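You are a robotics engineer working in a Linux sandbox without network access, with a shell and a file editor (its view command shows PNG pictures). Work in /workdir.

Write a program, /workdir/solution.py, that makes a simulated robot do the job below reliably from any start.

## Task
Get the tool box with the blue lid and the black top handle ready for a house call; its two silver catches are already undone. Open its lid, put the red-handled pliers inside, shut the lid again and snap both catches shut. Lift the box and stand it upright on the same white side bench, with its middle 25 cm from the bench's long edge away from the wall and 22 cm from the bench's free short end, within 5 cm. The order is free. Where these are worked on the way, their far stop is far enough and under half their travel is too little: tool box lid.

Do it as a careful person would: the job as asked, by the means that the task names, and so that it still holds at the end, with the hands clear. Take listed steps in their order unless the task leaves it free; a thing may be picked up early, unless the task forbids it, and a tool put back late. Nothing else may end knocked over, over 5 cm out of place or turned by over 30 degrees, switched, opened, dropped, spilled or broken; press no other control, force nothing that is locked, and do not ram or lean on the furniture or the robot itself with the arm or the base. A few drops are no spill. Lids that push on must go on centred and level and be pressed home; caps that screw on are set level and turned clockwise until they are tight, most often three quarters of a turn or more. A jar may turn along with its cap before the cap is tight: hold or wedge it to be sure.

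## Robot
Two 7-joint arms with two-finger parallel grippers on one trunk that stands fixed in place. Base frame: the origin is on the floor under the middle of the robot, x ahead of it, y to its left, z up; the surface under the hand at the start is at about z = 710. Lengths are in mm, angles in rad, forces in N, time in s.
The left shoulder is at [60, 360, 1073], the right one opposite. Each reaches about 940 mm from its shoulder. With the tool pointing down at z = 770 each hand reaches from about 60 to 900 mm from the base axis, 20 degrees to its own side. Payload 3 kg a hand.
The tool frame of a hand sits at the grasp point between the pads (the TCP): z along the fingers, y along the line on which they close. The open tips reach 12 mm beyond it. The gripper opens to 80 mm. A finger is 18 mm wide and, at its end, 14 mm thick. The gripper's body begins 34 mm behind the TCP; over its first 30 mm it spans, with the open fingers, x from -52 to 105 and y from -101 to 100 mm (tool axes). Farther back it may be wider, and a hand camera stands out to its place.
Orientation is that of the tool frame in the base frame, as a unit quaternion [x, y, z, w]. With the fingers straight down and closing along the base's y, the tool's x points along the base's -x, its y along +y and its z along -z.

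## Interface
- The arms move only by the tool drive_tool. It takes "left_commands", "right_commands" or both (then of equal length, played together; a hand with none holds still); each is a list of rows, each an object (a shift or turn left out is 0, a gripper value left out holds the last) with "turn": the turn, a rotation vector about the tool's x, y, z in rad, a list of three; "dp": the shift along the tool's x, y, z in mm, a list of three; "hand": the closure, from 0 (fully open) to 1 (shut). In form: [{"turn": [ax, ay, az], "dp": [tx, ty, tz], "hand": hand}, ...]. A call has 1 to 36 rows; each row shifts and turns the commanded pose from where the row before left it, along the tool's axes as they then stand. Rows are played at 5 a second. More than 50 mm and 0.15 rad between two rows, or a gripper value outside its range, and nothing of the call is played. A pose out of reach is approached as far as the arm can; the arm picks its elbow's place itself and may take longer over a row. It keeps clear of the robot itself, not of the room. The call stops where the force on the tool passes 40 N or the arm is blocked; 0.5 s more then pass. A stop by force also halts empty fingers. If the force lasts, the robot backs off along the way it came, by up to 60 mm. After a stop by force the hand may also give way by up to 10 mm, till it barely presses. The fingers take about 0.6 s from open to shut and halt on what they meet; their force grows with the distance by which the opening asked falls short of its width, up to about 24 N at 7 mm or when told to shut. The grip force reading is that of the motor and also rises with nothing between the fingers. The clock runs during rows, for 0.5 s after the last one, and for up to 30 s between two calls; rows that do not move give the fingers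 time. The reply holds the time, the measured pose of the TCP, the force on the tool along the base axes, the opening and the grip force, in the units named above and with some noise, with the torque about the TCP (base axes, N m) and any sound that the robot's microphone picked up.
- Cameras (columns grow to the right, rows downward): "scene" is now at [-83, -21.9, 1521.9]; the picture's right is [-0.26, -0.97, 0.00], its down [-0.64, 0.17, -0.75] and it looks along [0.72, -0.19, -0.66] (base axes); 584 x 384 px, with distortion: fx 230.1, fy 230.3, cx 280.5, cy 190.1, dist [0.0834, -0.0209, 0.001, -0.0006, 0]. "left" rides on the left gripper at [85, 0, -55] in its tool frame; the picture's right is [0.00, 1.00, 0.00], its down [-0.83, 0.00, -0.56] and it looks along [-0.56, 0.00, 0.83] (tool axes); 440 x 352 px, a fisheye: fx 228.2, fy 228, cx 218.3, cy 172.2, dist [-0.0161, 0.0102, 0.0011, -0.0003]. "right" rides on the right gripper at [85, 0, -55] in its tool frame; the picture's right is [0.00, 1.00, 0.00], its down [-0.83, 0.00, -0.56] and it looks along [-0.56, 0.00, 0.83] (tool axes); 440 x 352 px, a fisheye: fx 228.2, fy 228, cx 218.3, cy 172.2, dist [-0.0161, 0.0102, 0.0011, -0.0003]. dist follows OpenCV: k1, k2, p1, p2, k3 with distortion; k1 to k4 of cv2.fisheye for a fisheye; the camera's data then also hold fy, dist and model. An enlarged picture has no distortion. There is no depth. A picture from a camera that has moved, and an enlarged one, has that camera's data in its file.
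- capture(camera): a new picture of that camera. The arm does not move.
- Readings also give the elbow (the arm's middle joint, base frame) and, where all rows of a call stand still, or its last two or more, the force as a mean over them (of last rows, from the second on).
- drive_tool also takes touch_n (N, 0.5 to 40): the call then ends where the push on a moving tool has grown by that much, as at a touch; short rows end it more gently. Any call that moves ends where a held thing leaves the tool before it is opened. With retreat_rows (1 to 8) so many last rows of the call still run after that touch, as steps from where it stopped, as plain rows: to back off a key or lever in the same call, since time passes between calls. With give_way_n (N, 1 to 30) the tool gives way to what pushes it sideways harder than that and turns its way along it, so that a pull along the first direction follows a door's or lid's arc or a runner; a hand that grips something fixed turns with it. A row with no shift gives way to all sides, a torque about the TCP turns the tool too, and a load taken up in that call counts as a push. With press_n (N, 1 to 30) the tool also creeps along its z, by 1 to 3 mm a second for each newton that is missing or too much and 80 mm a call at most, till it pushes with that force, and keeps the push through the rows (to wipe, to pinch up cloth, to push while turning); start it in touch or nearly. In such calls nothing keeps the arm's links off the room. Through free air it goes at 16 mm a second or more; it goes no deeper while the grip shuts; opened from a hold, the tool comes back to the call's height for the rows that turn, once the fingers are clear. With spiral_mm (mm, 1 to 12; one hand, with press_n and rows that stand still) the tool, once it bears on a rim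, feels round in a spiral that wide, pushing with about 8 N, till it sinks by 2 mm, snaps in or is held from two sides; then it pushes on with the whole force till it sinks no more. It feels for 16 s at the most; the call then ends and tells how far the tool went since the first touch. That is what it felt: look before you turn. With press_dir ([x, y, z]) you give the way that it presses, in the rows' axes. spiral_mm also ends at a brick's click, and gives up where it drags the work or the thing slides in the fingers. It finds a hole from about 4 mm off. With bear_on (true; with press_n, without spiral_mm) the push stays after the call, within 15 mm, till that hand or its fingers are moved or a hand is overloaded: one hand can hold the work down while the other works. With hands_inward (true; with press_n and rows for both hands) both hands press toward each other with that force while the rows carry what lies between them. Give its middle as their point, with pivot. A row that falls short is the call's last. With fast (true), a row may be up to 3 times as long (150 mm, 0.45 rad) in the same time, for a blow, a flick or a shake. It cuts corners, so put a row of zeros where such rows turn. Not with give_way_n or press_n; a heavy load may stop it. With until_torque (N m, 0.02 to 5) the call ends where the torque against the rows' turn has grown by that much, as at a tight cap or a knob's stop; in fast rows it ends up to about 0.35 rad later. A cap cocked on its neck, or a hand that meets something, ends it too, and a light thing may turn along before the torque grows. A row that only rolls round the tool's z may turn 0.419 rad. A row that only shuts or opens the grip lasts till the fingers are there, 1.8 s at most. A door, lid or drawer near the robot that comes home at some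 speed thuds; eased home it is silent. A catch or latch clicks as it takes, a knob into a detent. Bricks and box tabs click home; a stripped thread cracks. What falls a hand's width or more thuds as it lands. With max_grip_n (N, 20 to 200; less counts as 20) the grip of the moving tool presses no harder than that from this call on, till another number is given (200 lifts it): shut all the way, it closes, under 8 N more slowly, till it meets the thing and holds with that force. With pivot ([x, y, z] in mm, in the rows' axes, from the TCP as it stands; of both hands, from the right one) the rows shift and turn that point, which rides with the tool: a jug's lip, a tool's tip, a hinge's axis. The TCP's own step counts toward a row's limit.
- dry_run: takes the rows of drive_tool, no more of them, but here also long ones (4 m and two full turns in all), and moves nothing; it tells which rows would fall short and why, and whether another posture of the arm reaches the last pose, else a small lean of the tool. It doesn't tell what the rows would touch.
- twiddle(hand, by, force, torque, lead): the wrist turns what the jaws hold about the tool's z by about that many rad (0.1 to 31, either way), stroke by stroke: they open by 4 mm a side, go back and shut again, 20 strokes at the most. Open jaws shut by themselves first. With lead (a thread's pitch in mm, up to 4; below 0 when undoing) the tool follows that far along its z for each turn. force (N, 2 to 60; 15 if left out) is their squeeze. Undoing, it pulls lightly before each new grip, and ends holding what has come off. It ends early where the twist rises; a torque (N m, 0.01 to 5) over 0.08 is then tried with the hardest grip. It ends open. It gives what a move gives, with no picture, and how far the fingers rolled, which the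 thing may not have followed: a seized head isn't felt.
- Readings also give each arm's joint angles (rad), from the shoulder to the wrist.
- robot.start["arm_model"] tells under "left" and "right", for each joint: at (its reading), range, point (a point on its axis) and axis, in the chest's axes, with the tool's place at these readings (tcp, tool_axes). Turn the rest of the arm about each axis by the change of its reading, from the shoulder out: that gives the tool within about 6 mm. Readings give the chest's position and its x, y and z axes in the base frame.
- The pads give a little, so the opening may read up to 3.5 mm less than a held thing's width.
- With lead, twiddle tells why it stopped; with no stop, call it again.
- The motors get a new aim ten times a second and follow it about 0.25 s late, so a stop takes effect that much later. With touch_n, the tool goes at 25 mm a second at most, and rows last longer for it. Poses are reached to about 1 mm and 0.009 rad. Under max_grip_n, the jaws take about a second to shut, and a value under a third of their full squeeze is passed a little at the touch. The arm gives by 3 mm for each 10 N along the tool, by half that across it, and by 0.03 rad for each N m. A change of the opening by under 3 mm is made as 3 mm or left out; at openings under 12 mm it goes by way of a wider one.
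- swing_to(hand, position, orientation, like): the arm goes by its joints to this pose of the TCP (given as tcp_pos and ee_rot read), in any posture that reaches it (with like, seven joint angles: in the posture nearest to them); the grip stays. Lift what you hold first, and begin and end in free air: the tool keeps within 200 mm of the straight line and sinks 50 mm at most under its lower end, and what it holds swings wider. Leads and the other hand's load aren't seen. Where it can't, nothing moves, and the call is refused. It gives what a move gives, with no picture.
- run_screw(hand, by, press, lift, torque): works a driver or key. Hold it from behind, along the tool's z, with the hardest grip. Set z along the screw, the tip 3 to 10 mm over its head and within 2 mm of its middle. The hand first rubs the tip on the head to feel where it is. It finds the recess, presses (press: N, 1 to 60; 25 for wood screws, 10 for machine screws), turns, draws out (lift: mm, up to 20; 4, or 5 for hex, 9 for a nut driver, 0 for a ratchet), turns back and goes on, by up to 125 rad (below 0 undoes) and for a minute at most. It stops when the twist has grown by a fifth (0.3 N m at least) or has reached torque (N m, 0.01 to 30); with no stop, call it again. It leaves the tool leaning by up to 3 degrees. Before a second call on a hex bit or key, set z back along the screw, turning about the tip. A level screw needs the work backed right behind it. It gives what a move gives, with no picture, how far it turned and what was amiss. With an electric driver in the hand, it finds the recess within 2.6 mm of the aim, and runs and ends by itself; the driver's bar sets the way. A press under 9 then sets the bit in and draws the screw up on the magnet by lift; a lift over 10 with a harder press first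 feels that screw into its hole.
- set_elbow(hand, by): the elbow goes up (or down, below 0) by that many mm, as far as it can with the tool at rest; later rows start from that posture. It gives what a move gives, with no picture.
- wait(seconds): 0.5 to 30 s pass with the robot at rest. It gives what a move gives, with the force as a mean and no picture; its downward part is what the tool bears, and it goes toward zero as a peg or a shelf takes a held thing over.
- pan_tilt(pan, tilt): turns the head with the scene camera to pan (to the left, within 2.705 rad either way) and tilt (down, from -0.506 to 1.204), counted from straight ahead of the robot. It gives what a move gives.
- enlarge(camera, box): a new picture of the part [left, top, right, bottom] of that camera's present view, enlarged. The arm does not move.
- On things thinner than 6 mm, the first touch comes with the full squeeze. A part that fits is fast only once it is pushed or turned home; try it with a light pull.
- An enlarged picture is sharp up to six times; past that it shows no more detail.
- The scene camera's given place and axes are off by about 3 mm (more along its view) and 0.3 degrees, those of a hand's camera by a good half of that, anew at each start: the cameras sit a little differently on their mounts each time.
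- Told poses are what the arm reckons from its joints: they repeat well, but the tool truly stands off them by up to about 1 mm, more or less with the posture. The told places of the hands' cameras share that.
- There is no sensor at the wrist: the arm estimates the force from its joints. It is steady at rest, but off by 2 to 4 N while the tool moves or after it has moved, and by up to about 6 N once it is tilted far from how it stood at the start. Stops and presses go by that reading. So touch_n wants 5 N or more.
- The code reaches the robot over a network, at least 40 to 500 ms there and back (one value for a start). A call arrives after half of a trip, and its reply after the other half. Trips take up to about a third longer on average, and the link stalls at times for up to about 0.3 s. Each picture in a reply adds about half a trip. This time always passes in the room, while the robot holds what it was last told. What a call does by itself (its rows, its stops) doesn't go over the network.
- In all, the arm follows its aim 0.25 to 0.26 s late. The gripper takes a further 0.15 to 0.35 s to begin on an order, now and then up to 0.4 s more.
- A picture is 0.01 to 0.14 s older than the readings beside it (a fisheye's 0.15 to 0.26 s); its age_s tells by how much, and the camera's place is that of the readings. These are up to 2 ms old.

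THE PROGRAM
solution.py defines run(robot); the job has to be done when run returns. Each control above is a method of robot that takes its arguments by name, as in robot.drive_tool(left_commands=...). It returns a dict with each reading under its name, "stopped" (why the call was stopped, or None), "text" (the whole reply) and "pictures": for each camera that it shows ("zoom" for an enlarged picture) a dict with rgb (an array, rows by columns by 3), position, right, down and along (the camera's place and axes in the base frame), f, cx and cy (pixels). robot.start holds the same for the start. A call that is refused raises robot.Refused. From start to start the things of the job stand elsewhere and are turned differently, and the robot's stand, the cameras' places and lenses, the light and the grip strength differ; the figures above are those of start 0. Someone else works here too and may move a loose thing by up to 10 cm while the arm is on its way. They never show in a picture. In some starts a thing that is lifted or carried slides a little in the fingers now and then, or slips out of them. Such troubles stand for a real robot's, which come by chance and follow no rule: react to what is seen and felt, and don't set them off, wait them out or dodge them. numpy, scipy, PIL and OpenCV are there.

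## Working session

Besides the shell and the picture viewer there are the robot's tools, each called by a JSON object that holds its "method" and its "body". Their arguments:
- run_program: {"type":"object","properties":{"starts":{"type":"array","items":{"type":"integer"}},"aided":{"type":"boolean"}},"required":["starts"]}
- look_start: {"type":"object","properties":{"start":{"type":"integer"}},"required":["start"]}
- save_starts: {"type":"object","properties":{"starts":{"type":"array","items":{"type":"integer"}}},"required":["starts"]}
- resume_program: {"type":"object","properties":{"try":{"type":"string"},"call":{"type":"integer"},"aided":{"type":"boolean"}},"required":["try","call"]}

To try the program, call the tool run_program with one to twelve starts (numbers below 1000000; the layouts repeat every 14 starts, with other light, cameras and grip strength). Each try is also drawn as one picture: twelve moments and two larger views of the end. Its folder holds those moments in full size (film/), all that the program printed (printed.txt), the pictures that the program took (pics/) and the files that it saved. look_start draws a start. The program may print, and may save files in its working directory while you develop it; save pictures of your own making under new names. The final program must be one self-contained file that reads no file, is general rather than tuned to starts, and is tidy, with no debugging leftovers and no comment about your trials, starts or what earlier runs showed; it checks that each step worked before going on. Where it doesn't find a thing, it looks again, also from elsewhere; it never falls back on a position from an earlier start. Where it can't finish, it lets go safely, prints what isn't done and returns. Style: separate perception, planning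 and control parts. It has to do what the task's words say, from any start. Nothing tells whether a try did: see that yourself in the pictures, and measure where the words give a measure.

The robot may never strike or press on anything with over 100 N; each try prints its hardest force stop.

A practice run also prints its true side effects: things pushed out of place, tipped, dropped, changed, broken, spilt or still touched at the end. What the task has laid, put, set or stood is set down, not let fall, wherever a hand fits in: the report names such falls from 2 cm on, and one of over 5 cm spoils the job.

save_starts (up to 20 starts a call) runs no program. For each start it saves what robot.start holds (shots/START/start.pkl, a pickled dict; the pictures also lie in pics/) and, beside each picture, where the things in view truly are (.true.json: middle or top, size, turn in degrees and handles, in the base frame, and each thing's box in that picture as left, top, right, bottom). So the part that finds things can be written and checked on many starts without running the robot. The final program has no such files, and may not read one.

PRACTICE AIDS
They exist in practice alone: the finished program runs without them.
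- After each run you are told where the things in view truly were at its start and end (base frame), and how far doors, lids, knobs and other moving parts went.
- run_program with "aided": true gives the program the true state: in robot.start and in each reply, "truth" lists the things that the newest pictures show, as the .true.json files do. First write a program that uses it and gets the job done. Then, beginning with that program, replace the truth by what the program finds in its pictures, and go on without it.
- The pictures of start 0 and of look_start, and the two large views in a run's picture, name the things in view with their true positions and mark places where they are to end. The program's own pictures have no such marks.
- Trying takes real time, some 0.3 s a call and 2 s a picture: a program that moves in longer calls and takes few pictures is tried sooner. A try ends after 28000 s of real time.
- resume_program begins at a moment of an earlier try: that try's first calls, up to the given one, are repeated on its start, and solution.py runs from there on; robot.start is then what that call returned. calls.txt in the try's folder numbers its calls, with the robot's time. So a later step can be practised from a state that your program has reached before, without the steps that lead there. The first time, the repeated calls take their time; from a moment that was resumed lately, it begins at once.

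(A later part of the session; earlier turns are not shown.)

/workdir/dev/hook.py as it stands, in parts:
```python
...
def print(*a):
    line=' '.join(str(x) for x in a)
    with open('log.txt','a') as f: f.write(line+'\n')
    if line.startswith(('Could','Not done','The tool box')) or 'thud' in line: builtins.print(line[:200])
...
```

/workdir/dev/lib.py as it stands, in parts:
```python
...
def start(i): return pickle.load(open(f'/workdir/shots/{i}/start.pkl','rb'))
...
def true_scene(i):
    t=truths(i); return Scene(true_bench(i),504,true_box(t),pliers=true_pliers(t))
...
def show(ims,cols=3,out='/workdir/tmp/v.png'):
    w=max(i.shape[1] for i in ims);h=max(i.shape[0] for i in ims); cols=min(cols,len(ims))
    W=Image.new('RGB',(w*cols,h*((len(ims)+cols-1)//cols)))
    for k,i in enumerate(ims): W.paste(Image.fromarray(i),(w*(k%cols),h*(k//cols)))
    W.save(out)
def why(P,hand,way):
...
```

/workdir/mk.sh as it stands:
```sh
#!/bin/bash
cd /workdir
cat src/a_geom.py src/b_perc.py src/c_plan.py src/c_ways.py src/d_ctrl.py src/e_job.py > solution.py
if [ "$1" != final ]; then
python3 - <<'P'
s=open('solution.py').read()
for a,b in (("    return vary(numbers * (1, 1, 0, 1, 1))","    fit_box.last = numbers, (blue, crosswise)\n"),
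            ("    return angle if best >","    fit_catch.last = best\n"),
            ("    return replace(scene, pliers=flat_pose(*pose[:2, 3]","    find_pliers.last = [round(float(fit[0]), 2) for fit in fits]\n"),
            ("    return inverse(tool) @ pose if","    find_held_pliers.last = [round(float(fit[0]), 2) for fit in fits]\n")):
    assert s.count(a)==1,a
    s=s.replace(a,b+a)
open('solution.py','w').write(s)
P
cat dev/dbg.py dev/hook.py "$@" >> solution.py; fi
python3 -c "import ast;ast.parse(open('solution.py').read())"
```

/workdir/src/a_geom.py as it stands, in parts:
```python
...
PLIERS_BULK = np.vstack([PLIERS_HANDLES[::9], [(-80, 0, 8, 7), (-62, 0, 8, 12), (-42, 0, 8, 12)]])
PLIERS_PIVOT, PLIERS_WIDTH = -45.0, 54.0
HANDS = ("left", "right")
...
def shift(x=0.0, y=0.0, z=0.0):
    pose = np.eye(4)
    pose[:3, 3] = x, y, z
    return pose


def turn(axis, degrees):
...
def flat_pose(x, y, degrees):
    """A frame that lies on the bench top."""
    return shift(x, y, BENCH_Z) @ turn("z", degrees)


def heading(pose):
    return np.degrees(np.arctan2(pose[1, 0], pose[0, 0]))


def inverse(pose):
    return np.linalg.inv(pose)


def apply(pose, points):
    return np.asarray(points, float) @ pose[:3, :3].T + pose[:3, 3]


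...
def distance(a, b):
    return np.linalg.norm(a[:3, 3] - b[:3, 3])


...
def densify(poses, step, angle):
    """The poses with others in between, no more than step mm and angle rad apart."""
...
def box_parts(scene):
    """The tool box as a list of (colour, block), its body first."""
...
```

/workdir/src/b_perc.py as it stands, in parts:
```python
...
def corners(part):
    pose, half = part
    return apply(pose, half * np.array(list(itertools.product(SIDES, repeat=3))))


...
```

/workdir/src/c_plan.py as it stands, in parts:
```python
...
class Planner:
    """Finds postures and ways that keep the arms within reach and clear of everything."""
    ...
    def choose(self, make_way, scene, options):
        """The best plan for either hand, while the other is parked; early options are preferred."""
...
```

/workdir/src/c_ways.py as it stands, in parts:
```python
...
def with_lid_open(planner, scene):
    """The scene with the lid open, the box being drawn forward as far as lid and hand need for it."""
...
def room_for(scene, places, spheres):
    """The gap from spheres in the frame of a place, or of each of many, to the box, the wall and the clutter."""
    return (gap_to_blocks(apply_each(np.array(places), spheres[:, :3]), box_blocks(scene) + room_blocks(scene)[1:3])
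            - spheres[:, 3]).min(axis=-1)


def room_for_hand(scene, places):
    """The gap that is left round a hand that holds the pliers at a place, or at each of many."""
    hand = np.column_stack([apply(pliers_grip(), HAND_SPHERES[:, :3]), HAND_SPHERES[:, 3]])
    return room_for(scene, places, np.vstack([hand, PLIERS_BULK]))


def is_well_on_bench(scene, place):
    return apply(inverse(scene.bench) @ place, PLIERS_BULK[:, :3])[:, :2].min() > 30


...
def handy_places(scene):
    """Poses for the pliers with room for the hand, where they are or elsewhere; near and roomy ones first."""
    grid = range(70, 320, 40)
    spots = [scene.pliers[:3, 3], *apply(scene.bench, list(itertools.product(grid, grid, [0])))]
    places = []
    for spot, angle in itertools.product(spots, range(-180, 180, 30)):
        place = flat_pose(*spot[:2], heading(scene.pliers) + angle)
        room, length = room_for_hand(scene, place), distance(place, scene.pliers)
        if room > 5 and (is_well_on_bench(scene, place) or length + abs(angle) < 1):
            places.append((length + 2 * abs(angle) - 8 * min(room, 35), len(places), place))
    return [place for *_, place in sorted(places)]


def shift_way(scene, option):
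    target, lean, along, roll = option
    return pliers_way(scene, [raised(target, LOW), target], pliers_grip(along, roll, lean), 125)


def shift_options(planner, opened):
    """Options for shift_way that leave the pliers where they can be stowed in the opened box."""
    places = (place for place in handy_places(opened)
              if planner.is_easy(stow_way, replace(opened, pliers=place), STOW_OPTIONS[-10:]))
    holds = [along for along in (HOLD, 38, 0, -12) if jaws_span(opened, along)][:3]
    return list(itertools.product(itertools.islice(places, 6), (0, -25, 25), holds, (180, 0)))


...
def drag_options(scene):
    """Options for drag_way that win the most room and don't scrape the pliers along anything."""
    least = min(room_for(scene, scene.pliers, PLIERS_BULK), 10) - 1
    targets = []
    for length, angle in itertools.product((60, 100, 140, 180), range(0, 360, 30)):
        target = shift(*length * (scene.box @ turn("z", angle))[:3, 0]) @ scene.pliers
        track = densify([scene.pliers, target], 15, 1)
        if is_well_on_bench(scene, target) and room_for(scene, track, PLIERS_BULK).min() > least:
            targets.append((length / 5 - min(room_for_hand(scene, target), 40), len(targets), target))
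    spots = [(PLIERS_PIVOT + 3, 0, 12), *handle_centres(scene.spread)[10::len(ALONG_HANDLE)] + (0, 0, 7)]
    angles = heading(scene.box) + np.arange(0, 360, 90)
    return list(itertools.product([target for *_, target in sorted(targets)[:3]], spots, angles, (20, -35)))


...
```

```bash
cd /workdir && (OMP_NUM_THREADS=1 OPENBLAS_NUM_THREADS=1 timeout 560 python3 tmp/t10.py 11 4 0 1 2 3 4 5 6 > tmp/o1.txt 2>&1 &  OMP_NUM_THREADS=1 OPENBLAS_NUM_THREADS=1 timeout 560 python3 tmp/t10.py 12 4 7 8 9 10 11 12 13 > tmp/o2.txt 2>&1; wait); cat tmp/o1.txt tmp/o2.txt
```

```text
0 shut [-92.8 335. ] 112 sp 14 gap 54 ['handy'] 0s
0 open [-139.8  289.2] -138 sp 0 gap 67 ['shift l1.1[-25,0,0] 39mm 30deg room 46'] 10s
0 open [-59.5 320.3] -172 sp 26 gap 86 ['shift l0.3[0,-12,180] 45mm 0deg room 57'] 2s
0 shut [-210.  329.] 170 sp 14 gap 22 ['handy'] 1s
1 open [274.7 -88.1] 65 sp 0 gap 109 ['handy'] 0s
1 open [ 308.  -179.6] -10 sp 0 gap 105 ['handy'] 0s
1 open [ 295.9 -161.6] 43 sp 26 gap 132 ['shift l0.2[0,-12,180] 0mm 0deg room 84'] 1s
1 open [ 187.7 -153.8] -20 sp 26 gap 5 ['shift r2.3[25,-12,0] 82mm -0deg room 33'] 3s
2 open [363.6  28.1] 22 sp 0 gap 178 ['handy'] 0s
2 open [426.2 -13.5] -6 sp 0 gap 222 ['handy'] 0s
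2 open [441.9 -57.6] 79 sp 26 gap 276 ['shift l0.3[0,-12,180] 0mm -0deg room 207'] 1s
2 open [446.3 -26.2] -11 sp 26 gap 239 ['shift l0.3[0,-12,180] 0mm -0deg room 227'] 1s
3 open [158.2 203.3] 137 sp 26 gap 15 ['(36) drag r0.7[316.0,-35] 60', '(36) drag l0.6[[-42.0,0.0,12.0],406.0,-35] 60', 'shift l2.6[0,-12,180] 62mm 60deg room 36'] 12s
3 open [154.4 171.3] 125 sp 0 gap 4 ['(108) drag r1.2[[-42.0,0.0,12.0],316.0,-35] 60', '(108) drag r0.6[[-42.0,0.0,12.0],316.0,-35] 60', '(108) drag r0.6[[-42.0,0.0,12.0],316.0,-35] 60', '(108) drag r0.6[[-42.0,0.0,12.0],316.0,-35] 60', '(108) drag r0.6[[-42.0,0.0,12.0],316.0,-35] 60'] 59s
3 open [212.6 215.3] 155 sp 0 gap 38 ['handy'] 0s
3 open [203.7 163.9] 78 sp 14 gap 66 ['handy'] 0s
4 open [164.4   5.3] -75 sp 26 gap 37 ['(36) drag l1.0[32.0,-35] 100', 'shift r0.3[0,-12,180] 0mm -0deg room 48'] 5s
4 open [198.7  -5.7] -11 sp 0 gap 13 ['handy'] 0s
4 open [318.1 -78.3] -72 sp 0 gap 160 ['handy'] 0s
4 open [ 196.3 -113.5] 15 sp 14 gap 12 ['shift r0.7[0,24.0,0] 80mm -0deg room 46'] 15s
5 open [-93.9 365.6] -151 sp 26 gap 115 ['shift r0.2[0,-12,180] 0mm -0deg room 58'] 3s
5 open [-172.5  366.2] -140 sp 26 gap 51 ['shift r0.3[0,-12,180] 0mm -30deg room 34'] 5s
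5 open [-103.7  314.4] -100 sp 14 gap 27 ['handy'] 0s
5 open [-148.9  469.9] -95 sp 26 gap 99 ['shift r0.9[25,-12,180] 0mm 30deg room 48'] 6s
6 open [ 75.3 338.2] 23 sp 0 gap 100 ['handy'] 0s
6 open [ 89.9 372.7] -9 sp 0 gap 142 ['handy'] 0s
6 open [135.9 253.3] -35 sp 26 gap 41 ['(36) drag l1.2[316.0,-35] 100', 'shift l0.2[0,-12,0] 0mm 0deg room 34'] 5s
6 open [147.7 346.3] 53 sp 0 gap 76 ['handy'] 0s
7 open [176.3 290. ] -98 sp 14 gap 40 ['handy'] 0s
7 open [115.7 266.5] -155 sp 0 gap 8 ['shift l0.8[-25,0,0] 55mm 0deg room 30'] 8s
7 shut [143.3 268. ] -69 sp 26 gap 38 ['shift l0.4[-25,-12,0] 64mm -30deg room 48'] 3s
7 shut [183.4 245.9] -49 sp 0 gap 71 ['handy'] 0s
8 shut [ 273.2 -161.3] 24 sp 26 gap 93 ['shift l0.3[0,-12,180] 0mm -0deg room 36'] 1s
8 open [235.1 -40.7] 57 sp 0 gap 71 ['handy'] 0s
8 open [ 314.  -155.6] 94 sp 26 gap 149 ['shift l0.2[0,-12,180] 0mm -0deg room 62'] 1s
8 shut [172.3 -66. ] 42 sp 14 gap 6 ['shift r2.0[25,24.0,0] 130mm -0deg room 36'] 8s
9 open [-164.   405.8] 6 sp 14 gap 116 ['handy'] 0s
9 open [-146.6  362. ] -54 sp 0 gap 79 ['handy'] 0s
9 open [  3.8 351.8] -10 sp 14 gap 111 ['handy'] 0s
9 open [ -7.4 413.6] -3 sp 0 gap 183 ['handy'] 0s
10 open [ 398.7 -124.1] 43 sp 26 gap 203 ['shift l0.2[0,-12,180] 0mm -0deg room 183'] 2s
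10 open [ 381.2 -148.4] -41 sp 26 gap 177 ['shift l0.4[0,-12,180] 0mm -0deg room 162'] 2s
10 open [ 348.4 -141. ] -27 sp 14 gap 137 ['handy'] 0s
10 open [ 335.4 -139.6] 19 sp 26 gap 129 ['shift l0.3[0,-12,180] 0mm 0deg room 109'] 2s
11 open [322.8 -47.3] 67 sp 0 gap 150 ['handy'] 0s
11 shut [282.3 -54.9] 57 sp 26 gap 104 ['shift l0.2[0,-12,180] 76mm 0deg room 54'] 2s
11 open [255.8  21.9] 139 sp 0 gap 76 ['handy'] 0s
11 shut [281.3   9.4] 62 sp 26 gap 115 ['shift l0.2[0,-12,180] 76mm 0deg room 42'] 1s
12 open [265.6 336.2] 94 sp 26 gap 173 ['shift l0.3[0,-12,180] 0mm -0deg room 149'] 2s
12 open [226.8 368.5] 172 sp 26 gap 160 ['shift l0.3[0,-12,180] 0mm 0deg room 104'] 1s
12 open [209.6 424.9] 145 sp 0 gap 228 ['handy'] 0s
12 open [251.5 412.6] 175 sp 14 gap 204 ['handy'] 0s
13 open [373.9 -29.6] -155 sp 14 gap 161 ['handy'] 0s
13 open [372.7 -30.8] 94 sp 0 gap 201 ['handy'] 0s
13 open [313.2  -2.7] 177 sp 26 gap 127 ['shift r0.1[0,-12,180] 0mm -0deg room 108'] 2s
13 open [354.4  49. ] 151 sp 14 gap 140 ['shift r0.1[0,24.0,180] 57mm -0deg room 107'] 41s
```

```bash
cd /workdir && grep -n "shows_catches" src/*.py && cat tmp/t11.py tmp/t12.py | head -60
```

```text
src/b_perc.py:330:def shows_catches(view, box):
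src/b_perc.py:349:    if facing_us and shows_catches(view, facing_us.box):
exec(open('/workdir/dev/lib.py').read())
P=Planner(start(0)); out={}
for i in range(14):
    s=true_scene(i); o=with_lid_open(P,s)
    if distance(s.box,o.box)>1: o=replace(o,box=o.box@shift(6))
    first=o.pliers
    if not are_handy(P,o): o=replace(o,pliers=P.choose(shift_way,s,shift_options(P,o)).option[0])
    out[i]=(s.__dict__,o.__dict__)
pickle.dump(out,open('/workdir/tmp/opened.pkl','wb'))
exec(open('/workdir/dev/lib.py').read())
P=Planner(start(0)); D=pickle.load(open('/workdir/tmp/opened.pkl','rb')); ims=[]
for i in range(14):
    s,o=[Scene(**d) for d in D[i]]; t0=time.time(); p=P.choose(stow_way,o,STOW_OPTIONS); t0=time.time()-t0
    im=np.full((420,290,3),255,np.uint8); px=lambda q:tuple(np.round(apply(inverse(o.bench),q)[:2]*(.5,-.5)+(15,410)).astype(int).tolist())
    cv2.rectangle(im,px(apply(o.bench,(0,0,0))),px(apply(o.bench,(510,800,0))),(0,0,0))
    for n,b in box_parts(o)[:2]: cv2.polylines(im,[cv2.convexHull(np.array([px(c) for c in corners(b)]))],True,(0,0,255) if n=='blue' else (0,0,0))
    def pl(T,c): cv2.line(im,px(apply(T,(-87,0,0))),px(apply(T,(87,0,0))),c); cv2.circle(im,px(apply(T,(-87,0,0))),3,c,-1)
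    pl(s.pliers,(180,180,180))
    if p:
        w=[q@inverse(pliers_grip()) for q,_ in stow_way(o,p.option)[1:-1]]
        for T in w: pl(T,(255,0,0) if T[2,3]>800 else (0,160,0))
        hi=[apply(inverse(o.bench),T[:3,3]) for T in densify(w,10,.1) if T[2,3]>800 and not is_in_box(o,T)]
        print(i,p.hand,round(p.cost,1),p.option,'edge',round(min(h[:2].min() for h in hi)),'high len',10*len(hi),f'{t0:.0f}s')
    cv2.putText(im,str(i),(20,30),0,.7,(0,0,0)); ims.append(im)
show(ims,5)
```

```bash
cd /workdir && cat > tmp/t13.py <<'E'
exec(open('/workdir/dev/lib.py').read())
P=Planner(start(0)); s=true_scene(3); o=with_lid_open(P,s)
if distance(s.box,o.box)>1: o=replace(o,box=o.box@shift(6))
pl=flat_pose(*apply(o.box,(154.4,171.3,0))[:2],heading(s.box)+125); c=replace(o,pliers=pl)
im=np.full((840,580,3),255,np.uint8); px=lambda q:tuple(np.round(apply(inverse(o.bench),q)[:2]*(1,-1)+(30,820)).astype(int).tolist())
cv2.rectangle(im,px(apply(o.bench,(0,0,0))),px(apply(o.bench,(510,800,0))),(0,0,0))
for n,b in box_parts(o): cv2.polylines(im,[cv2.convexHull(np.array([px(c) for c in corners(b)]))],True,(0,0,255) if n=='blue' else (0,0,0))
def dr(T,c): cv2.line(im,px(apply(T,(-87,0,0))),px(apply(T,(87,0,0))),c); cv2.circle(im,px(apply(T,(-87,0,0))),3,c,-1)
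for k in range(5):
    dr(c.pliers,(255-50*k,50*k,0)); print(k,apply(inverse(o.bench),c.pliers[:3,3]),'room',room_for_hand(c,c.pliers))
    so=shift_options(P,c); print([ (np.round(apply(inverse(o.bench),x[0][:3,3])[:2]),round(heading(inverse(c.pliers)@x[0]))) for x in so[::18]])
    for x in so[:18:1]: print('   ',x[1:],[why(P,h,shift_way(c,x))[:90] for h in HANDS]) if k==2 else 0
    p=P.choose(drag_way,c,drag_options(c)); c=replace(c,pliers=p.option[0])
show([im])
E
python3 tmp/t13.py
```

```text
0 [120.6 184.1   0. ] room -25.03825922454733
[(array([ 70., 150.]), -30), (array([110.,  70.]), 60), (array([ 70., 110.]), 120), (array([110., 110.]), 60), (array([150.,  70.]), -120), (array([270., 310.]), 30)]
1 [ 91.3 131.8   0. ] room -18.232229676784883
[(array([ 91., 132.]), -30), (array([ 91., 132.]), -60), (array([ 70., 110.]), 120), (array([110.,  70.]), 60), (array([ 70., 150.]), -30), (array([110., 110.]), 60)]
2 [ 90.5 191.8   0. ] room -18.344781661232513
[(array([ 70., 150.]), -30), (array([ 70., 110.]), 120), (array([110.,  70.]), 60), (array([110., 110.]), 60), (array([150.,  70.]), -120), (array([270., 310.]), 30)]
    (0, 24.0, 180) ['seg 1/6 arrived True M [0.87, 37.07, -10.67] box sph 20:-11 room sph 4:37 q [ 1.5  0.8 -0.', 'seg 1/6 arrived True M [0.24, 47.19, -10.67] box sph 20:-11 room sph 3:47 q [ 1.5  0.7 -0.']
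    (0, 24.0, 0) ['seg 1/6 arrived True M [0.48, 40.33, -10.67] box sph 14:-11 room sph 4:40 q [ 1.5  0.7 -0.', 'seg 1/6 arrived True M [0.77, 40.89, -10.67] box sph 14:-11 room sph 3:41 q [ 1.5  0.7 -0.']
    (0, 38, 180) ['seg 1/6 arrived True M [0.84, 46.26, -12.5] box sph 20:-12 room sph 4:46 q [ 1.5  0.7 -0.7', 'seg 1/6 arrived True M [0.26, 49.65, -12.5] box sph 20:-12 room sph 3:50 q [ 1.5  0.7 -0.7']
    (0, 38, 0) ['seg 1/6 arrived True M [0.45, 36.87, -12.5] box sph 14:-12 room sph 4:37 q [ 1.5  0.8 -0.7', 'seg 1/6 arrived True M [0.73, 43.33, -12.5] box sph 14:-12 room sph 3:43 q [ 1.5  0.7 -0.8']
    (0, 0, 180) ['seg 1/6 arrived True M [0.81, 73.44, -7.36] box sph 27:-7 room sph 14:112 q [-0.   0.7  0.', 'seg 1/6 arrived True M [0.25, 30.75, -7.36] box sph 27:-7 room sph 2:31 q [ 1.6  0.8 -0.8 ']
    (0, 0, 0) ['seg 1/6 arrived True M [0.52, 46.84, -7.36] box sph 28:-7 room sph 4:47 q [ 1.5  0.7 -0.7 ', 'seg 1/6 arrived True M [0.84, 37.58, -7.36] box sph 28:-7 room sph 3:38 q [ 1.5  0.7 -0.8 ']
    (-25, 24.0, 180) ['seg 1/6 arrived True M [0.32, 45.36, -21.88] box sph 19:-22 room sph 32:38 q [-0.1  0.8  0', 'seg 1/6 arrived True M [0.55, 45.98, -21.42] box sph 19:-21 room sph 34:39 q [-0.2  1.2  1']
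    (-25, 24.0, 0) ['seg 1/6 arrived True M [0.26, 45.33, -21.88] box sph 15:-22 room sph 30:70 q [-0.   0.8  0', 'seg 1/6 arrived True M [0.68, 46.0, -21.45] box sph 15:-21 room sph 30:71 q [-0.1  1.1  0.']
    (-25, 38, 180) ['seg 1/6 arrived True M [0.6, 67.83, -2.23] box sph 27:-2 room sph 32:67 q [-0.5  1.   1.  ', 'seg 1/6 arrived True M [0.55, 68.45, -1.43] box sph 27:-1 room sph 34:67 q [-0.2  1.1  1.1']
    (-25, 38, 0) ['seg 1/6 arrived True M [0.72, 67.81, -2.23] box sph 28:-2 room sph 30:99 q [ 1.   0.6 -0.3', 'seg 1/6 arrived True M [0.73, 68.46, -1.45] box sph 28:-1 room sph 30:99 q [-0.1  1.   1. ']
    (-25, 0, 180) ['seg 1/6 arrived True M [0.32, 53.45, -15.6] box sph 20:-16 room sph 32:38 q [-0.2  0.8  0.', 'seg 1/6 arrived True M [0.15, 53.86, -16.33] box sph 20:-16 room sph 34:39 q [ 0.7  0.7  0']
    (-25, 0, 0) ['seg 1/6 arrived True M [0.09, 55.01, -15.6] box sph 14:-16 room sph 30:70 q [-0.1  0.8  0.', 'seg 1/6 arrived True M [0.73, 17.24, -15.88] box sph 14:-16 room sph 2:17 q [ 1.5  1.  -0.']
    (25, 24.0, 180) ['seg 1/6 arrived True M [1.0, 42.34, -21.26] box sph 19:-21 room sph 4:86 q [ 1.2  0.7 -0.4', 'seg 1/6 arrived True M [0.16, 41.92, -21.57] box sph 19:-22 room sph 30:99 q [-0.1  0.6  0']
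    (25, 24.0, 0) ['seg 1/6 arrived True M [0.31, 42.62, -21.48] box sph 15:-21 room sph 32:67 q [ 0.   1.1  1', 'seg 1/6 arrived True M [0.26, 41.98, -21.54] box sph 15:-22 room sph 34:67 q [-0.2  0.6  0']
    (25, 38, 180) ['seg 1/6 arrived True M [1.01, 47.55, -17.5] box sph 19:-17 room sph 30:99 q [ 1.1  0.7 -0.', 'seg 1/6 arrived True M [0.19, 47.16, -17.59] box sph 19:-18 room sph 30:99 q [-0.2  0.6  0']
    (25, 38, 0) ['seg 1/6 arrived True M [0.15, 47.71, -17.95] box sph 14:-18 room sph 32:67 q [ 0.4  0.8  0', 'seg 1/6 arrived True M [0.27, 47.22, -17.59] box sph 15:-18 room sph 34:67 q [-0.2  0.6  0']
    (25, 0, 180) ['seg 1/6 arrived True M [1.04, 38.41, -18.68] box sph 20:-19 room sph 4:95 q [ 1.2  0.7 -0.', 'seg 1/6 arrived True M [0.09, 37.77, -18.01] box sph 20:-18 room sph 30:99 q [-0.   0.6  0']
    (25, 0, 0) ['seg 1/6 arrived True M [0.3, 38.54, -18.84] box sph 14:-19 room sph 32:67 q [-0.   1.1  1.', 'seg 1/6 arrived True M [0.24, 37.82, -17.99] box sph 14:-18 room sph 34:67 q [-0.1  0.7  0']
3 [ 91.3 131.8   0. ] room -18.2322296767849
[(array([ 91., 132.]), -30), (array([ 91., 132.]), -60), (array([ 70., 110.]), 120), (array([110.,  70.]), 60), (array([ 70., 150.]), -30), (array([110., 110.]), 60)]
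4 [ 90.5 191.8   0. ] room -18.344781661232524
[(array([ 70., 150.]), -30), (array([ 70., 110.]), 120), (array([110.,  70.]), 60), (array([110., 110.]), 60), (array([150.,  70.]), -120), (array([270., 310.]), 30)]
```

View /workdir/tmp/v.png

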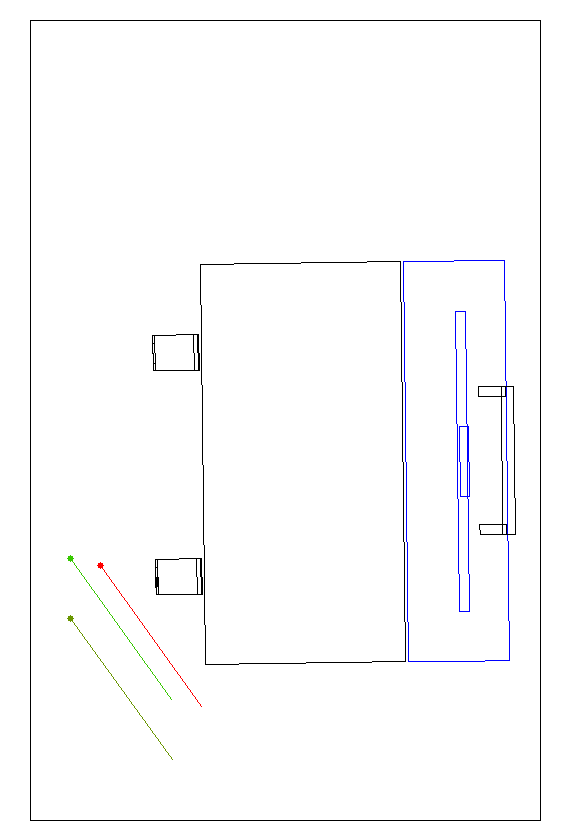

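```bash
cd /workdir && python3 - <<'E'
p='src/c_ways.py'; s=open(p).read()
s=s.replace('''def is_well_on_bench(scene, place):
    return apply(inverse(scene.bench) @ place, PLIERS_BULK[:, :3])[:, :2].min() > 30
''','''def gap_to_edge(scene, place):
    """How far in from the bench's edges the pliers lie at a place."""
    return apply(inverse(scene.bench) @ place, PLIERS_BULK[:, :3])[:, :2].min()
''')
s=s.replace("if room > 5 and (is_well_on_bench(scene, place) or length + abs(angle) < 1):","if room > 5 and (gap_to_edge(scene, place) > 30 or length + abs(angle) < 1):")
old=s[s.index("    for length, angle in itertools.product((60, 100, 140, 180)"):s.index("    spots = [(PLIERS_PIVOT + 3")]
new='''    for length, angle in itertools.product((35, 50, 70, 100, 140, 180), range(0, 360, 15)):
        target = shift(*length * (scene.box @ turn("z", angle))[:3, 0]) @ scene.pliers
        track, edge = densify([scene.pliers, target], 15, 1), gap_to_edge(scene, target)
        if edge > 10 and room_for(scene, track, PLIERS_BULK).min() > least:
            cost = length / 5 - min(room_for_hand(scene, target), 40) - min(edge, 40) / 3
            targets.append((cost, len(targets), target))
'''
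s=s.replace(old,new)
s=s.replace("sorted(targets)[:3]], spots","sorted(targets)[:5:2]], spots")
open(p,'w').write(s)
p='tmp/t13.py'; s=open(p).read()
s=s.replace("    for x in so[:18:1]","    if P.choose(shift_way,c,so): print('shift ok'); break\n    for x in so[:0:1]")
open(p,'w').write(s)
E
python3 tmp/t13.py; (OMP_NUM_THREADS=1 OPENBLAS_NUM_THREADS=1 timeout 400 python3 tmp/t10.py 21 14 3 0 > tmp/o1.txt 2>&1 &  OMP_NUM_THREADS=1 OPENBLAS_NUM_THREADS=1 timeout 400 python3 tmp/t10.py 22 10 7 6 4 8 > tmp/o2.txt 2>&1; wait); grep -h "drag\|NONE" tmp/o1.txt tmp/o2.txt; wc -l tmp/o1.txt tmp/o2.txt
```

```text
0 [120.6 184.1   0. ] room -25.03825922454733
[(array([ 70., 150.]), -30), (array([110.,  70.]), 60), (array([ 70., 110.]), 120), (array([110., 110.]), 60), (array([150.,  70.]), -120), (array([270., 310.]), 30)]
1 [71.7 96.9  0. ] room 17.7344175204465
[(array([72., 97.]), 0), (array([ 70., 110.]), 120), (array([110.,  70.]), 60), (array([ 70., 150.]), -30), (array([110., 110.]), 60), (array([150.,  70.]), -120)]
shift ok
3 open [194.7 149. ] 135 sp 0 gap 18 ['(108) drag r0.5[[-42.0,0.0,12.0],316.0,-35] 50', '(108) drag r0.5[[-42.0,0.0,12.0],316.0,-35] 70', 'handy'] 24s
3 open [169.2 212. ] 111 sp 14 gap 44 ['(108) drag r0.5[[-42.0,0.0,12.0],316.0,-35] 70', 'handy'] 11s
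3 open [181.5 177.8] 92 sp 26 gap 55 ['(36) drag r0.7[316.0,-35] 70', 'shift l0.3[0,-12,180] 0mm 0deg room 42'] 5s
0 open [-184.3  246.2] 160 sp 26 gap 14 ['(36) drag r1.2[407.0,-35] 35', '(36) drag r1.2[317.0,-35] 35', 'shift r2.6[0,-12,0] 0mm 0deg room 43'] 14s
0 open [-175.5  275.1] 179 sp 14 gap 58 ['(108) drag r0.8[[-42.0,0.0,12.0],407.0,-35] 35', 'handy'] 16s
0 shut [-124.8  231. ] -178 sp 26 gap 20 ['(36) drag r1.0[407.0,-35] 50', 'shift r2.3[0,-12,180] 95mm 0deg room 64'] 7s
4 open [188.8 -11.1] -72 sp 26 gap 57 ['(36) drag l0.6[[-42.0,0.0,12.0],32.0,-35] 50', 'shift r0.3[0,-12,180] 0mm 0deg room 37'] 4s
8 shut [ 159.7 -113.6] 56 sp 26 gap 8 ['(36) drag l1.2[45.0,-35] 100', 'shift l0.2[0,-12,180] 42mm -0deg room 39'] 4s
8 shut [ 159.1 -122.4] 61 sp 26 gap 14 ['(36) drag l1.2[45.0,-35] 100', 'shift l0.2[0,-12,180] 49mm -0deg room 51'] 4s
  28 tmp/o1.txt
  40 tmp/o2.txt
  68 total
```

```bash
cd /workdir && ./mk.sh final && awk 'length>120' solution.py | wc -l && python3 -c "import solution" && python3 -m pyflakes solution.py 2>&1 | head; wc -l solution.py
```

```text
0
python3.13: No module named pyflakes
1621 solution.py
```

{"method": "run_program", "body": {"starts": [249,240,241,242,243,244,245]}}

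```text
start 249: the program ran to its end; ended at 422 s after 213 calls; force stops 0; side effects: none; picture: runs/052_start249/film.png
truly, at the start (base frame, mm): tool box lid middle [878.0, 200.0, 874.0], turned to -0.0 degrees (shut 0.0, open 105.0); pliers middle [688.0, 52.0, 718.0], turned 149.0 degrees; tool box middle [878.0, 199.0, 771.0], turned -45.0 degrees; left tool box catch middle [709.0, 189.0, 796.0], turned to 90.0 degrees (shut 0.0, open 90.0); right tool box catch middle [867.0, 30.0, 796.0], turned to 90.0 degrees (shut 0.0, open 90.0); white side bench top [601.0, -35.0, 710.0], turned -135.0 degrees
truly, at the end (base frame, mm): tool box lid middle [581.0, -81.0, 874.0], turned to -0.0 degrees (shut 0.0, open 105.0); tool box middle [580.0, -81.0, 771.0], turned -46.0 degrees; left tool box catch middle [426.0, -75.0, 828.0], turned to 0.0 degrees (shut 0.0, open 90.0); right tool box catch middle [582.0, -235.0, 828.0], turned to 0.0 degrees (shut 0.0, open 90.0); white side bench top [601.0, -35.0, 710.0], turned -135.0 degrees
truly, parts that move: tool box lid turns from 0 (shut) to 105 (open) degrees: -0 at the start, -0 to 105 on the way, -0 at the end; left tool box catch turns from 0 (shut) to 90 (open) degrees: 90 at the start, -0 to 90 on the way, 0 at the end; right tool box catch turns from 0 (shut) to 90 (open) degrees: 90 at the start, -0 to 90 on the way, 0 at the end
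Could not open the lid: the fingers met something on the way to their hold
Could not open the lid: stopped in row 9 (left hand): the held thing left the tool; the commanded pose is now the measured one
The tool box is packed, latched and in its place.

start 240: the program ran to its end; ended at 320 s after 144 calls; force stops 0; side effects: none; picture: runs/052_start240/film.png
truly, at the start (base frame, mm): tool box lid middle [699.0, 102.0, 874.0], turned to -0.0 degrees (shut 0.0, open 105.0); pliers middle [390.0, -222.0, 718.0], turned 75.0 degrees; tool box middle [698.0, 102.0, 771.0], turned -45.0 degrees; left tool box catch middle [529.0, 92.0, 796.0], turned to 90.0 degrees (shut 0.0, open 90.0); right tool box catch middle [687.0, -67.0, 796.0], turned to 90.0 degrees (shut 0.0, open 90.0); white side bench top [566.0, -71.0, 710.0], turned -135.0 degrees
truly, at the end (base frame, mm): tool box lid middle [545.0, -124.0, 874.0], turned to -0.0 degrees (shut 0.0, open 105.0); tool box middle [545.0, -125.0, 771.0], turned -46.0 degrees; left tool box catch middle [390.0, -119.0, 828.0], turned to 0.0 degrees (shut 0.0, open 90.0); right tool box catch middle [547.0, -279.0, 828.0], turned to 0.0 degrees (shut 0.0, open 90.0); white side bench top [566.0, -71.0, 710.0], turned -135.0 degrees
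truly, parts that move: tool box lid turns from 0 (shut) to 105 (open) degrees: -0 at the start, -0 to 105 on the way, -0 at the end; left tool box catch turns from 0 (shut) to 90 (open) degrees: 90 at the start, -0 to 90 on the way, 0 at the end; right tool box catch turns from 0 (shut) to 90 (open) degrees: 90 at the start, -0 to 90 on the way, 0 at the end
Could not put the pliers in: stopped in row 28 (left hand): the held thing left the tool; the commanded pose is now the measured one
The tool box is packed, latched and in its place.

start 241: the program ran to its end; ended at 315 s after 148 calls; force stops 0; side effects: none; picture: runs/052_start241/film.png
truly, at the start (base frame, mm): tool box lid middle [779.0, -61.0, 874.0], turned to -0.0 degrees (shut 0.0, open 105.0); pliers middle [417.0, -50.0, 718.0], turned 70.0 degrees; tool box middle [779.0, -60.0, 771.0], turned -134.0 degrees; left tool box catch middle [766.0, 108.0, 796.0], turned to 90.0 degrees (shut 0.0, open 90.0); right tool box catch middle [610.0, -52.0, 796.0], turned to 90.0 degrees (shut 0.0, open 90.0); white side bench top [636.0, 0.0, 710.0], turned -135.0 degrees
truly, at the end (base frame, mm): tool box lid middle [616.0, -46.0, 874.0], turned to -0.0 degrees (shut 0.0, open 105.0); tool box middle [615.0, -46.0, 771.0], turned -135.0 degrees; left tool box catch middle [619.0, 108.0, 828.0], turned to 0.0 degrees (shut 0.0, open 90.0); right tool box catch middle [461.0, -50.0, 828.0], turned to 0.0 degrees (shut 0.0, open 90.0); white side bench top [636.0, 0.0, 710.0], turned -135.0 degrees
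truly, parts that move: tool box lid turns from 0 (shut) to 105 (open) degrees: -0 at the start, -0 to 104.6 on the way, -0 at the end; left tool box catch turns from 0 (shut) to 90 (open) degrees: 90 at the start, -0 to 90 on the way, 0 at the end; right tool box catch turns from 0 (shut) to 90 (open) degrees: 90 at the start, -0 to 90 on the way, 0 at the end
The tool box is packed, latched and in its place.

start 242: the program ran to its end; ended at 371 s after 151 calls; force stops 0; side effects: none; picture: runs/052_start242/film.png
truly, at the start (base frame, mm): tool box lid middle [736.0, 58.0, 874.0], turned to -0.0 degrees (shut 0.0, open 105.0); pliers middle [515.0, -53.0, 718.0], turned -6.0 degrees; tool box middle [736.0, 57.0, 771.0], turned -58.0 degrees; left tool box catch middle [569.0, 85.0, 796.0], turned to 90.0 degrees (shut 0.0, open 90.0); right tool box catch middle [687.0, -105.0, 796.0], turned to 90.0 degrees (shut 0.0, open 90.0); white side bench top [566.0, -71.0, 710.0], turned -135.0 degrees
truly, at the end (base frame, mm): tool box lid middle [537.0, -127.0, 874.0], turned to -0.0 degrees (shut 0.0, open 105.0); tool box middle [537.0, -127.0, 771.0], turned -46.0 degrees; left tool box catch middle [383.0, -122.0, 828.0], turned to 0.0 degrees (shut 0.0, open 90.0); right tool box catch middle [540.0, -282.0, 828.0], turned to 0.0 degrees (shut 0.0, open 90.0); white side bench top [566.0, -71.0, 710.0], turned -135.0 degrees
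truly, parts that move: tool box lid turns from 0 (shut) to 105 (open) degrees: -0 at the start, -0 to 105 on the way, -0 at the end; left tool box catch turns from 0 (shut) to 90 (open) degrees: 90 at the start, -0 to 90 on the way, 0 at the end; right tool box catch turns from 0 (shut) to 90 (open) degrees: 90 at the start, -0 to 90 on the way, 0 at the end
Could not put the pliers in: stopped in row 16 (left hand): the held thing left the tool; the commanded pose is now the measured one
The tool box is packed, latched and in its place.

start 243: the program ran to its end; ended at 323 s after 134 calls; force stops 0; side effects: none; picture: runs/052_start243/film.png
truly, at the start (base frame, mm): tool box lid middle [686.0, 225.0, 874.0], turned to -0.0 degrees (shut 0.0, open 105.0); pliers middle [609.0, -180.0, 718.0], turned -161.0 degrees; tool box middle [686.0, 225.0, 771.0], turned -122.0 degrees; left tool box catch middle [638.0, 387.0, 796.0], turned to 90.0 degrees (shut 0.0, open 90.0); right tool box catch middle [519.0, 198.0, 796.0], turned to 90.0 degrees (shut 0.0, open 90.0); white side bench top [566.0, 0.0, 710.0], turned -135.0 degrees
truly, at the end (base frame, mm): tool box lid middle [539.0, -51.0, 874.0], turned to -0.0 degrees (shut 0.0, open 105.0); tool box middle [539.0, -51.0, 771.0], turned -135.0 degrees; left tool box catch middle [543.0, 104.0, 828.0], turned to 0.0 degrees (shut 0.0, open 90.0); right tool box catch middle [384.0, -54.0, 828.0], turned to 0.0 degrees (shut 0.0, open 90.0)
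truly, parts that move: tool box lid turns from 0 (shut) to 105 (open) degrees: -0 at the start, -0 to 105 on the way, -0 at the end; left tool box catch turns from 0 (shut) to 90 (open) degrees: 90 at the start, -0 to 90 on the way, 0 at the end; right tool box catch turns from 0 (shut) to 90 (open) degrees: 90 at the start, -0 to 90 on the way, 0 at the end
The tool box is packed, latched and in its place.

start 244: the program ran to its end; ended at 377 s after 173 calls; force stops 0; side effects: none; picture: runs/052_start244/film.png
truly, at the start (base frame, mm): tool box lid middle [751.0, -14.0, 874.0], turned to -0.0 degrees (shut 0.0, open 105.0); pliers middle [403.0, -176.0, 718.0], turned -36.0 degrees; tool box middle [751.0, -14.0, 771.0], turned -134.0 degrees; left tool box catch middle [737.0, 155.0, 796.0], turned to 90.0 degrees (shut 0.0, open 90.0); right tool box catch middle [581.0, -6.0, 796.0], turned to 90.0 degrees (shut 0.0, open 90.0); white side bench top [601.0, -35.0, 710.0], turned -135.0 degrees
truly, at the end (base frame, mm): tool box lid middle [578.0, -79.0, 874.0], turned to -0.0 degrees (shut 0.0, open 105.0); tool box middle [578.0, -79.0, 771.0], turned -135.0 degrees; left tool box catch middle [582.0, 76.0, 828.0], turned to 0.0 degrees (shut 0.0, open 90.0); right tool box catch middle [423.0, -82.0, 828.0], turned to 0.0 degrees (shut 0.0, open 90.0); white side bench top [601.0, -35.0, 710.0], turned -135.0 degrees
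truly, parts that move: tool box lid turns from 0 (shut) to 105 (open) degrees: -0 at the start, -0 to 105 on the way, -0 at the end; left tool box catch turns from 0 (shut) to 90 (open) degrees: 90 at the start, -0 to 90 on the way, 0 at the end; right tool box catch turns from 0 (shut) to 90 (open) degrees: 90 at the start, -0 to 90 on the way, 0 at the end
Could not carry the box to its place: stopped in row 6 (right hand): the held thing left the tool; the commanded pose is now the measured one
The tool box is packed, latched and in its place.

start 245: the program ran to its end; ended at 356 s after 164 calls; force stops 0; side effects: none; picture: runs/052_start245/film.png
truly, at the start (base frame, mm): tool box lid middle [744.0, 55.0, 874.0], turned to -0.0 degrees (shut 0.0, open 105.0); pliers middle [446.0, 12.0, 718.0], turned -141.0 degrees; tool box middle [743.0, 55.0, 771.0], turned -128.0 degrees; left tool box catch middle [713.0, 222.0, 796.0], turned to 90.0 degrees (shut 0.0, open 90.0); right tool box catch middle [574.0, 46.0, 796.0], turned to 90.0 degrees (shut 0.0, open 90.0)
truly, at the end (base frame, mm): tool box lid middle [610.0, -45.0, 874.0], turned to -0.0 degrees (shut 0.0, open 105.0); tool box middle [609.0, -44.0, 771.0], turned -135.0 degrees; left tool box catch middle [613.0, 110.0, 828.0], turned to 0.0 degrees (shut 0.0, open 90.0); right tool box catch middle [455.0, -49.0, 828.0], turned to 0.0 degrees (shut 0.0, open 90.0)
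truly, parts that move: tool box lid turns from 0 (shut) to 105 (open) degrees: -0 at the start, -0 to 105 on the way, -0 at the end; left tool box catch turns from 0 (shut) to 90 (open) degrees: 90 at the start, -0 to 90 on the way, 0 at the end; right tool box catch turns from 0 (shut) to 90 (open) degrees: 90 at the start, -0 to 90 on the way, 0 at the end
Could not carry the box to its place: stopped in row 6 (left hand): the held thing left the tool; the commanded pose is now the measured one
The tool box is packed, latched and in its place.
```

View /workdir/runs/052_start249/film.png

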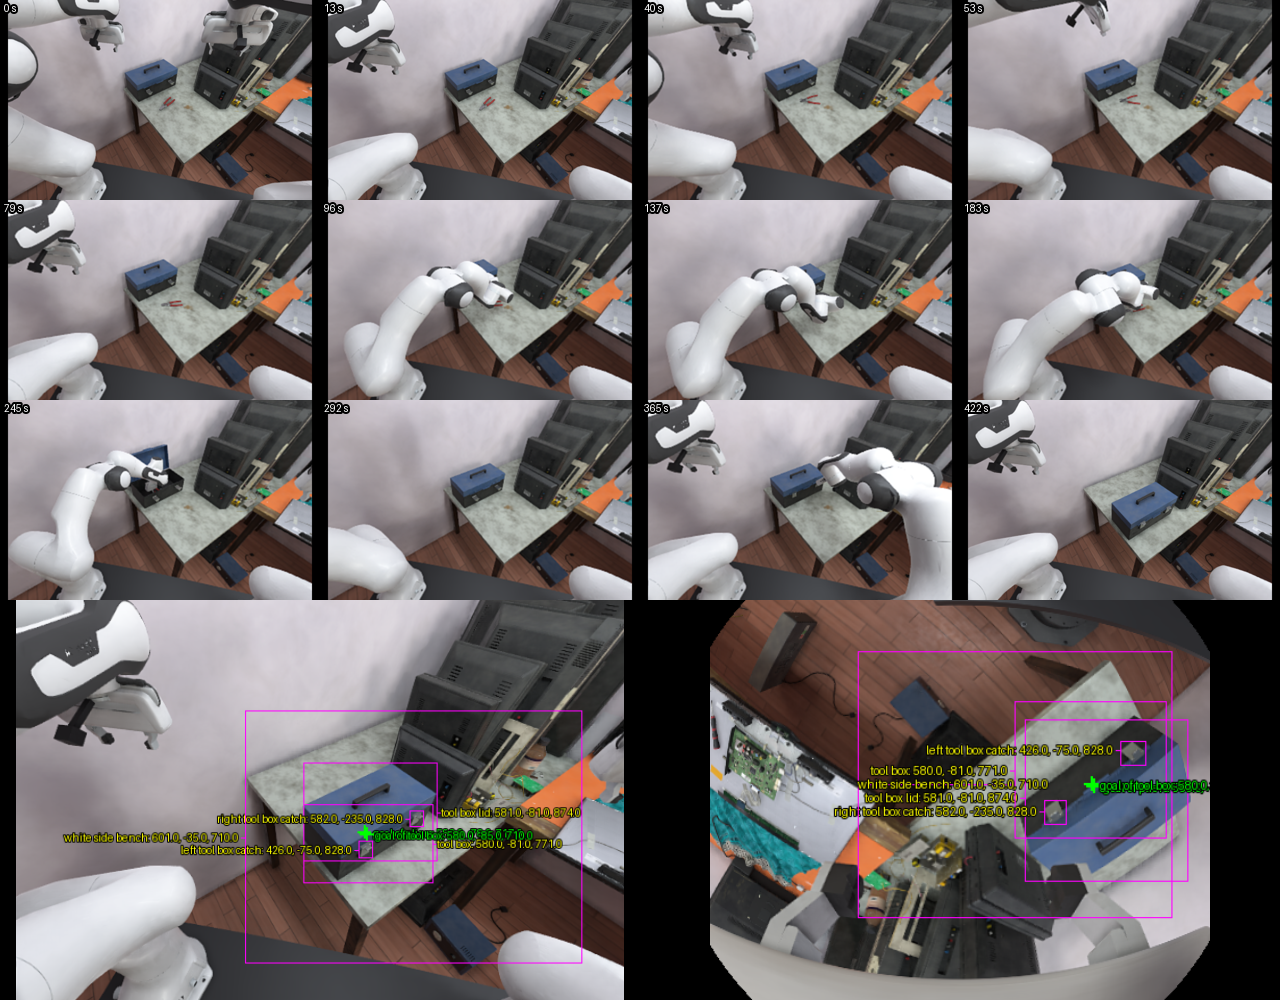

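```bash
cd /workdir && head -c 9000 runs/052_start249/calls.txt; ls runs/052_start249 runs/052_start249/pics | grep png | tr '\n' ' '
```

```text
1 2.1 s swing_to
2 4.1 s swing_to
3 5.2 s pan_tilt
4 6.2 s wait
5 6.3 s capture
6 6.5 s enlarge
7 7.8 s pan_tilt
8 8.9 s wait
9 8.9 s capture
10 11.4 s pan_tilt
11 12.4 s wait
12 12.5 s capture
13 12.6 s enlarge
14 21.7 s swing_to
15 23.5 s swing_to
16 25.2 s swing_to
17 26.3 s wait
18 26.5 s capture
19 28.9 s drive_tool
20 31.5 s drive_tool
21 33.1 s wait
22 34.2 s drive_tool
23 36.8 s drive_tool
24 38.6 s swing_to
25 40.3 s swing_to
26 42.1 s swing_to
27 43.2 s pan_tilt
28 44.3 s wait
29 44.3 s capture
30 44.5 s enlarge
31 45.8 s pan_tilt
32 46.9 s wait
33 47.0 s capture
34 47.1 s enlarge
35 53.0 s swing_to
36 54.9 s swing_to
37 56.7 s swing_to
38 57.8 s wait
39 57.9 s capture
40 60.3 s drive_tool
41 62.7 s drive_tool
42 64.4 s drive_tool
43 66.6 s drive_tool
44 68.2 s wait
45 69.9 s drive_tool
46 72.5 s drive_tool
47 74.9 s swing_to
48 76.6 s swing_to
49 79.0 s swing_to
50 80.1 s pan_tilt
51 81.2 s wait
52 81.2 s capture
53 81.4 s enlarge
54 82.7 s pan_tilt
55 83.8 s wait
56 83.8 s capture
57 83.9 s enlarge
58 86.8 s swing_to
59 89.1 s swing_to
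60 90.7 s swing_to
61 92.3 s swing_to
62 93.4 s wait
63 93.5 s capture
64 96.0 s drive_tool
65 98.4 s drive_tool
66 100.4 s drive_tool
67 104.9 s drive_tool
68 107.1 s drive_tool
69 108.9 s drive_tool
70 109.9 s wait
71 110.0 s capture
72 122.0 s swing_to
73 124.0 s swing_to
74 125.1 s wait
75 125.2 s capture
76 127.4 s drive_tool
77 129.7 s drive_tool
78 132.1 s drive_tool
79 133.7 s drive_tool
80 137.0 s drive_tool
81 139.6 s drive_tool
82 141.6 s drive_tool
83 142.6 s wait
84 142.7 s capture
85 153.2 s swing_to
86 154.3 s wait
87 154.3 s capture
88 156.3 s drive_tool
89 158.8 s drive_tool
90 161.2 s drive_tool
91 162.8 s drive_tool
92 166.3 s drive_tool
93 168.9 s drive_tool
94 170.7 s drive_tool
95 171.7 s wait
96 171.8 s capture
97 176.2 s swing_to
98 177.3 s wait
99 177.3 s capture
100 180.2 s drive_tool
101 182.8 s drive_tool
102 184.3 s drive_tool
103 192.1 s drive_tool
104 193.8 s drive_tool
105 196.5 s drive_tool
106 198.3 s drive_tool
107 199.3 s wait
108 199.4 s capture
109 210.9 s swing_to
110 213.2 s swing_to
111 214.3 s wait
112 214.4 s capture
113 216.8 s drive_tool
114 219.2 s drive_tool
115 220.8 s drive_tool
116 228.3 s drive_tool
117 229.4 s wait
118 229.5 s capture
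119 235.0 s drive_tool
120 236.1 s wait
121 236.1 s capture
122 237.0 s drive_tool
123 244.8 s drive_tool
124 246.4 s drive_tool
125 249.2 s drive_tool
126 250.8 s drive_tool
127 255.0 s drive_tool
128 256.0 s wait
129 256.1 s capture
130 258.6 s swing_to
131 260.1 s swing_to
132 261.1 s wait
133 261.2 s capture
134 264.0 s drive_tool
135 266.4 s drive_tool
136 268.0 s drive_tool
137 275.7 s drive_tool
138 277.0 s drive_tool
139 281.2 s drive_tool
140 283.6 s drive_tool
141 285.5 s drive_tool
142 286.6 s wait
143 286.6 s capture
144 288.7 s swing_to
145 290.2 s swing_to
146 291.8 s swing_to
147 293.9 s swing_to
148 295.4 s swing_to
149 297.5 s swing_to
150 299.1 s swing_to
151 301.9 s swing_to
152 303.0 s wait
153 303.0 s capture
154 307.0 s drive_tool
155 309.4 s drive_tool
156 311.6 s drive_tool
157 313.9 s drive_tool
158 315.9 s drive_tool
159 317.7 s drive_tool
160 319.3 s swing_to
161 321.0 s swing_to
162 323.0 s swing_to
163 325.6 s swing_to
164 327.5 s swing_to
165 328.6 s wait
166 328.6 s capture
167 332.3 s drive_tool
168 334.8 s drive_tool
169 336.9 s drive_tool
170 338.5 s drive_tool
171 340.2 s drive_tool
172 342.3 s swing_to
173 344.3 s swing_to
174 346.4 s swing_to
175 348.2 s swing_to
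176 349.8 s swing_to
177 350.9 s wait
178 351.0 s capture
179 355.0 s drive_tool
180 357.6 s drive_tool
181 359.3 s drive_tool
182 361.7 s drive_tool
183 363.4 s drive_tool
184 365.2 s drive_tool
185 367.1 s swing_to
186 368.1 s wait
187 368.2 s capture
188 371.8 s drive_tool
189 374.1 s drive_tool
190 376.2 s drive_tool
191 377.8 s drive_tool
192 379.5 s drive_tool
193 381.7 s swing_to
194 383.5 s swing_to
195 385.7 s swing_to
196 387.3 s swing_to
197 389.6 s swing_to
198 391.2 s swing_to
199 392.3 s wait
200 392.3 s capture
201 395.1 s drive_tool
202 397.7 s drive_tool
203 399.4 s drive_tool
204 406.0 s drive_tool
205 410.4 s drive_tool
206 413.6 s drive_tool
207 415.6 s drive_tool
208 417.5 s swing_to
209 419.2 s swing_to
210 420.2 s pan_tilt
211 421.3 s wait
212 421.4 s capture
213 421.5 s enlarge
film.png 000_left.png 000_right.png 000_scene.png 006_scene.png 007_zoom.png 010_scene.png 013_scene.png 014_zoom.png 020_left.png 034_scene.png 035_zoom.png 038_scene.png 039_zoom.png 045_left.png 062_scene.png 063_zoom.png 066_scene.png 067_zoom.png 074_left.png 084_left.png 089_left.png 100_left.png 104_left.png 115_left.png 118_left.png 129_left.png 134_left.png 141_left.png 144_left.png 153_left.png 158_left.png 169_left.png 180_right.png 195_left.png 208_right.png 218_right.png 232_left.png 245_scene.png 246_zoom.png 
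```

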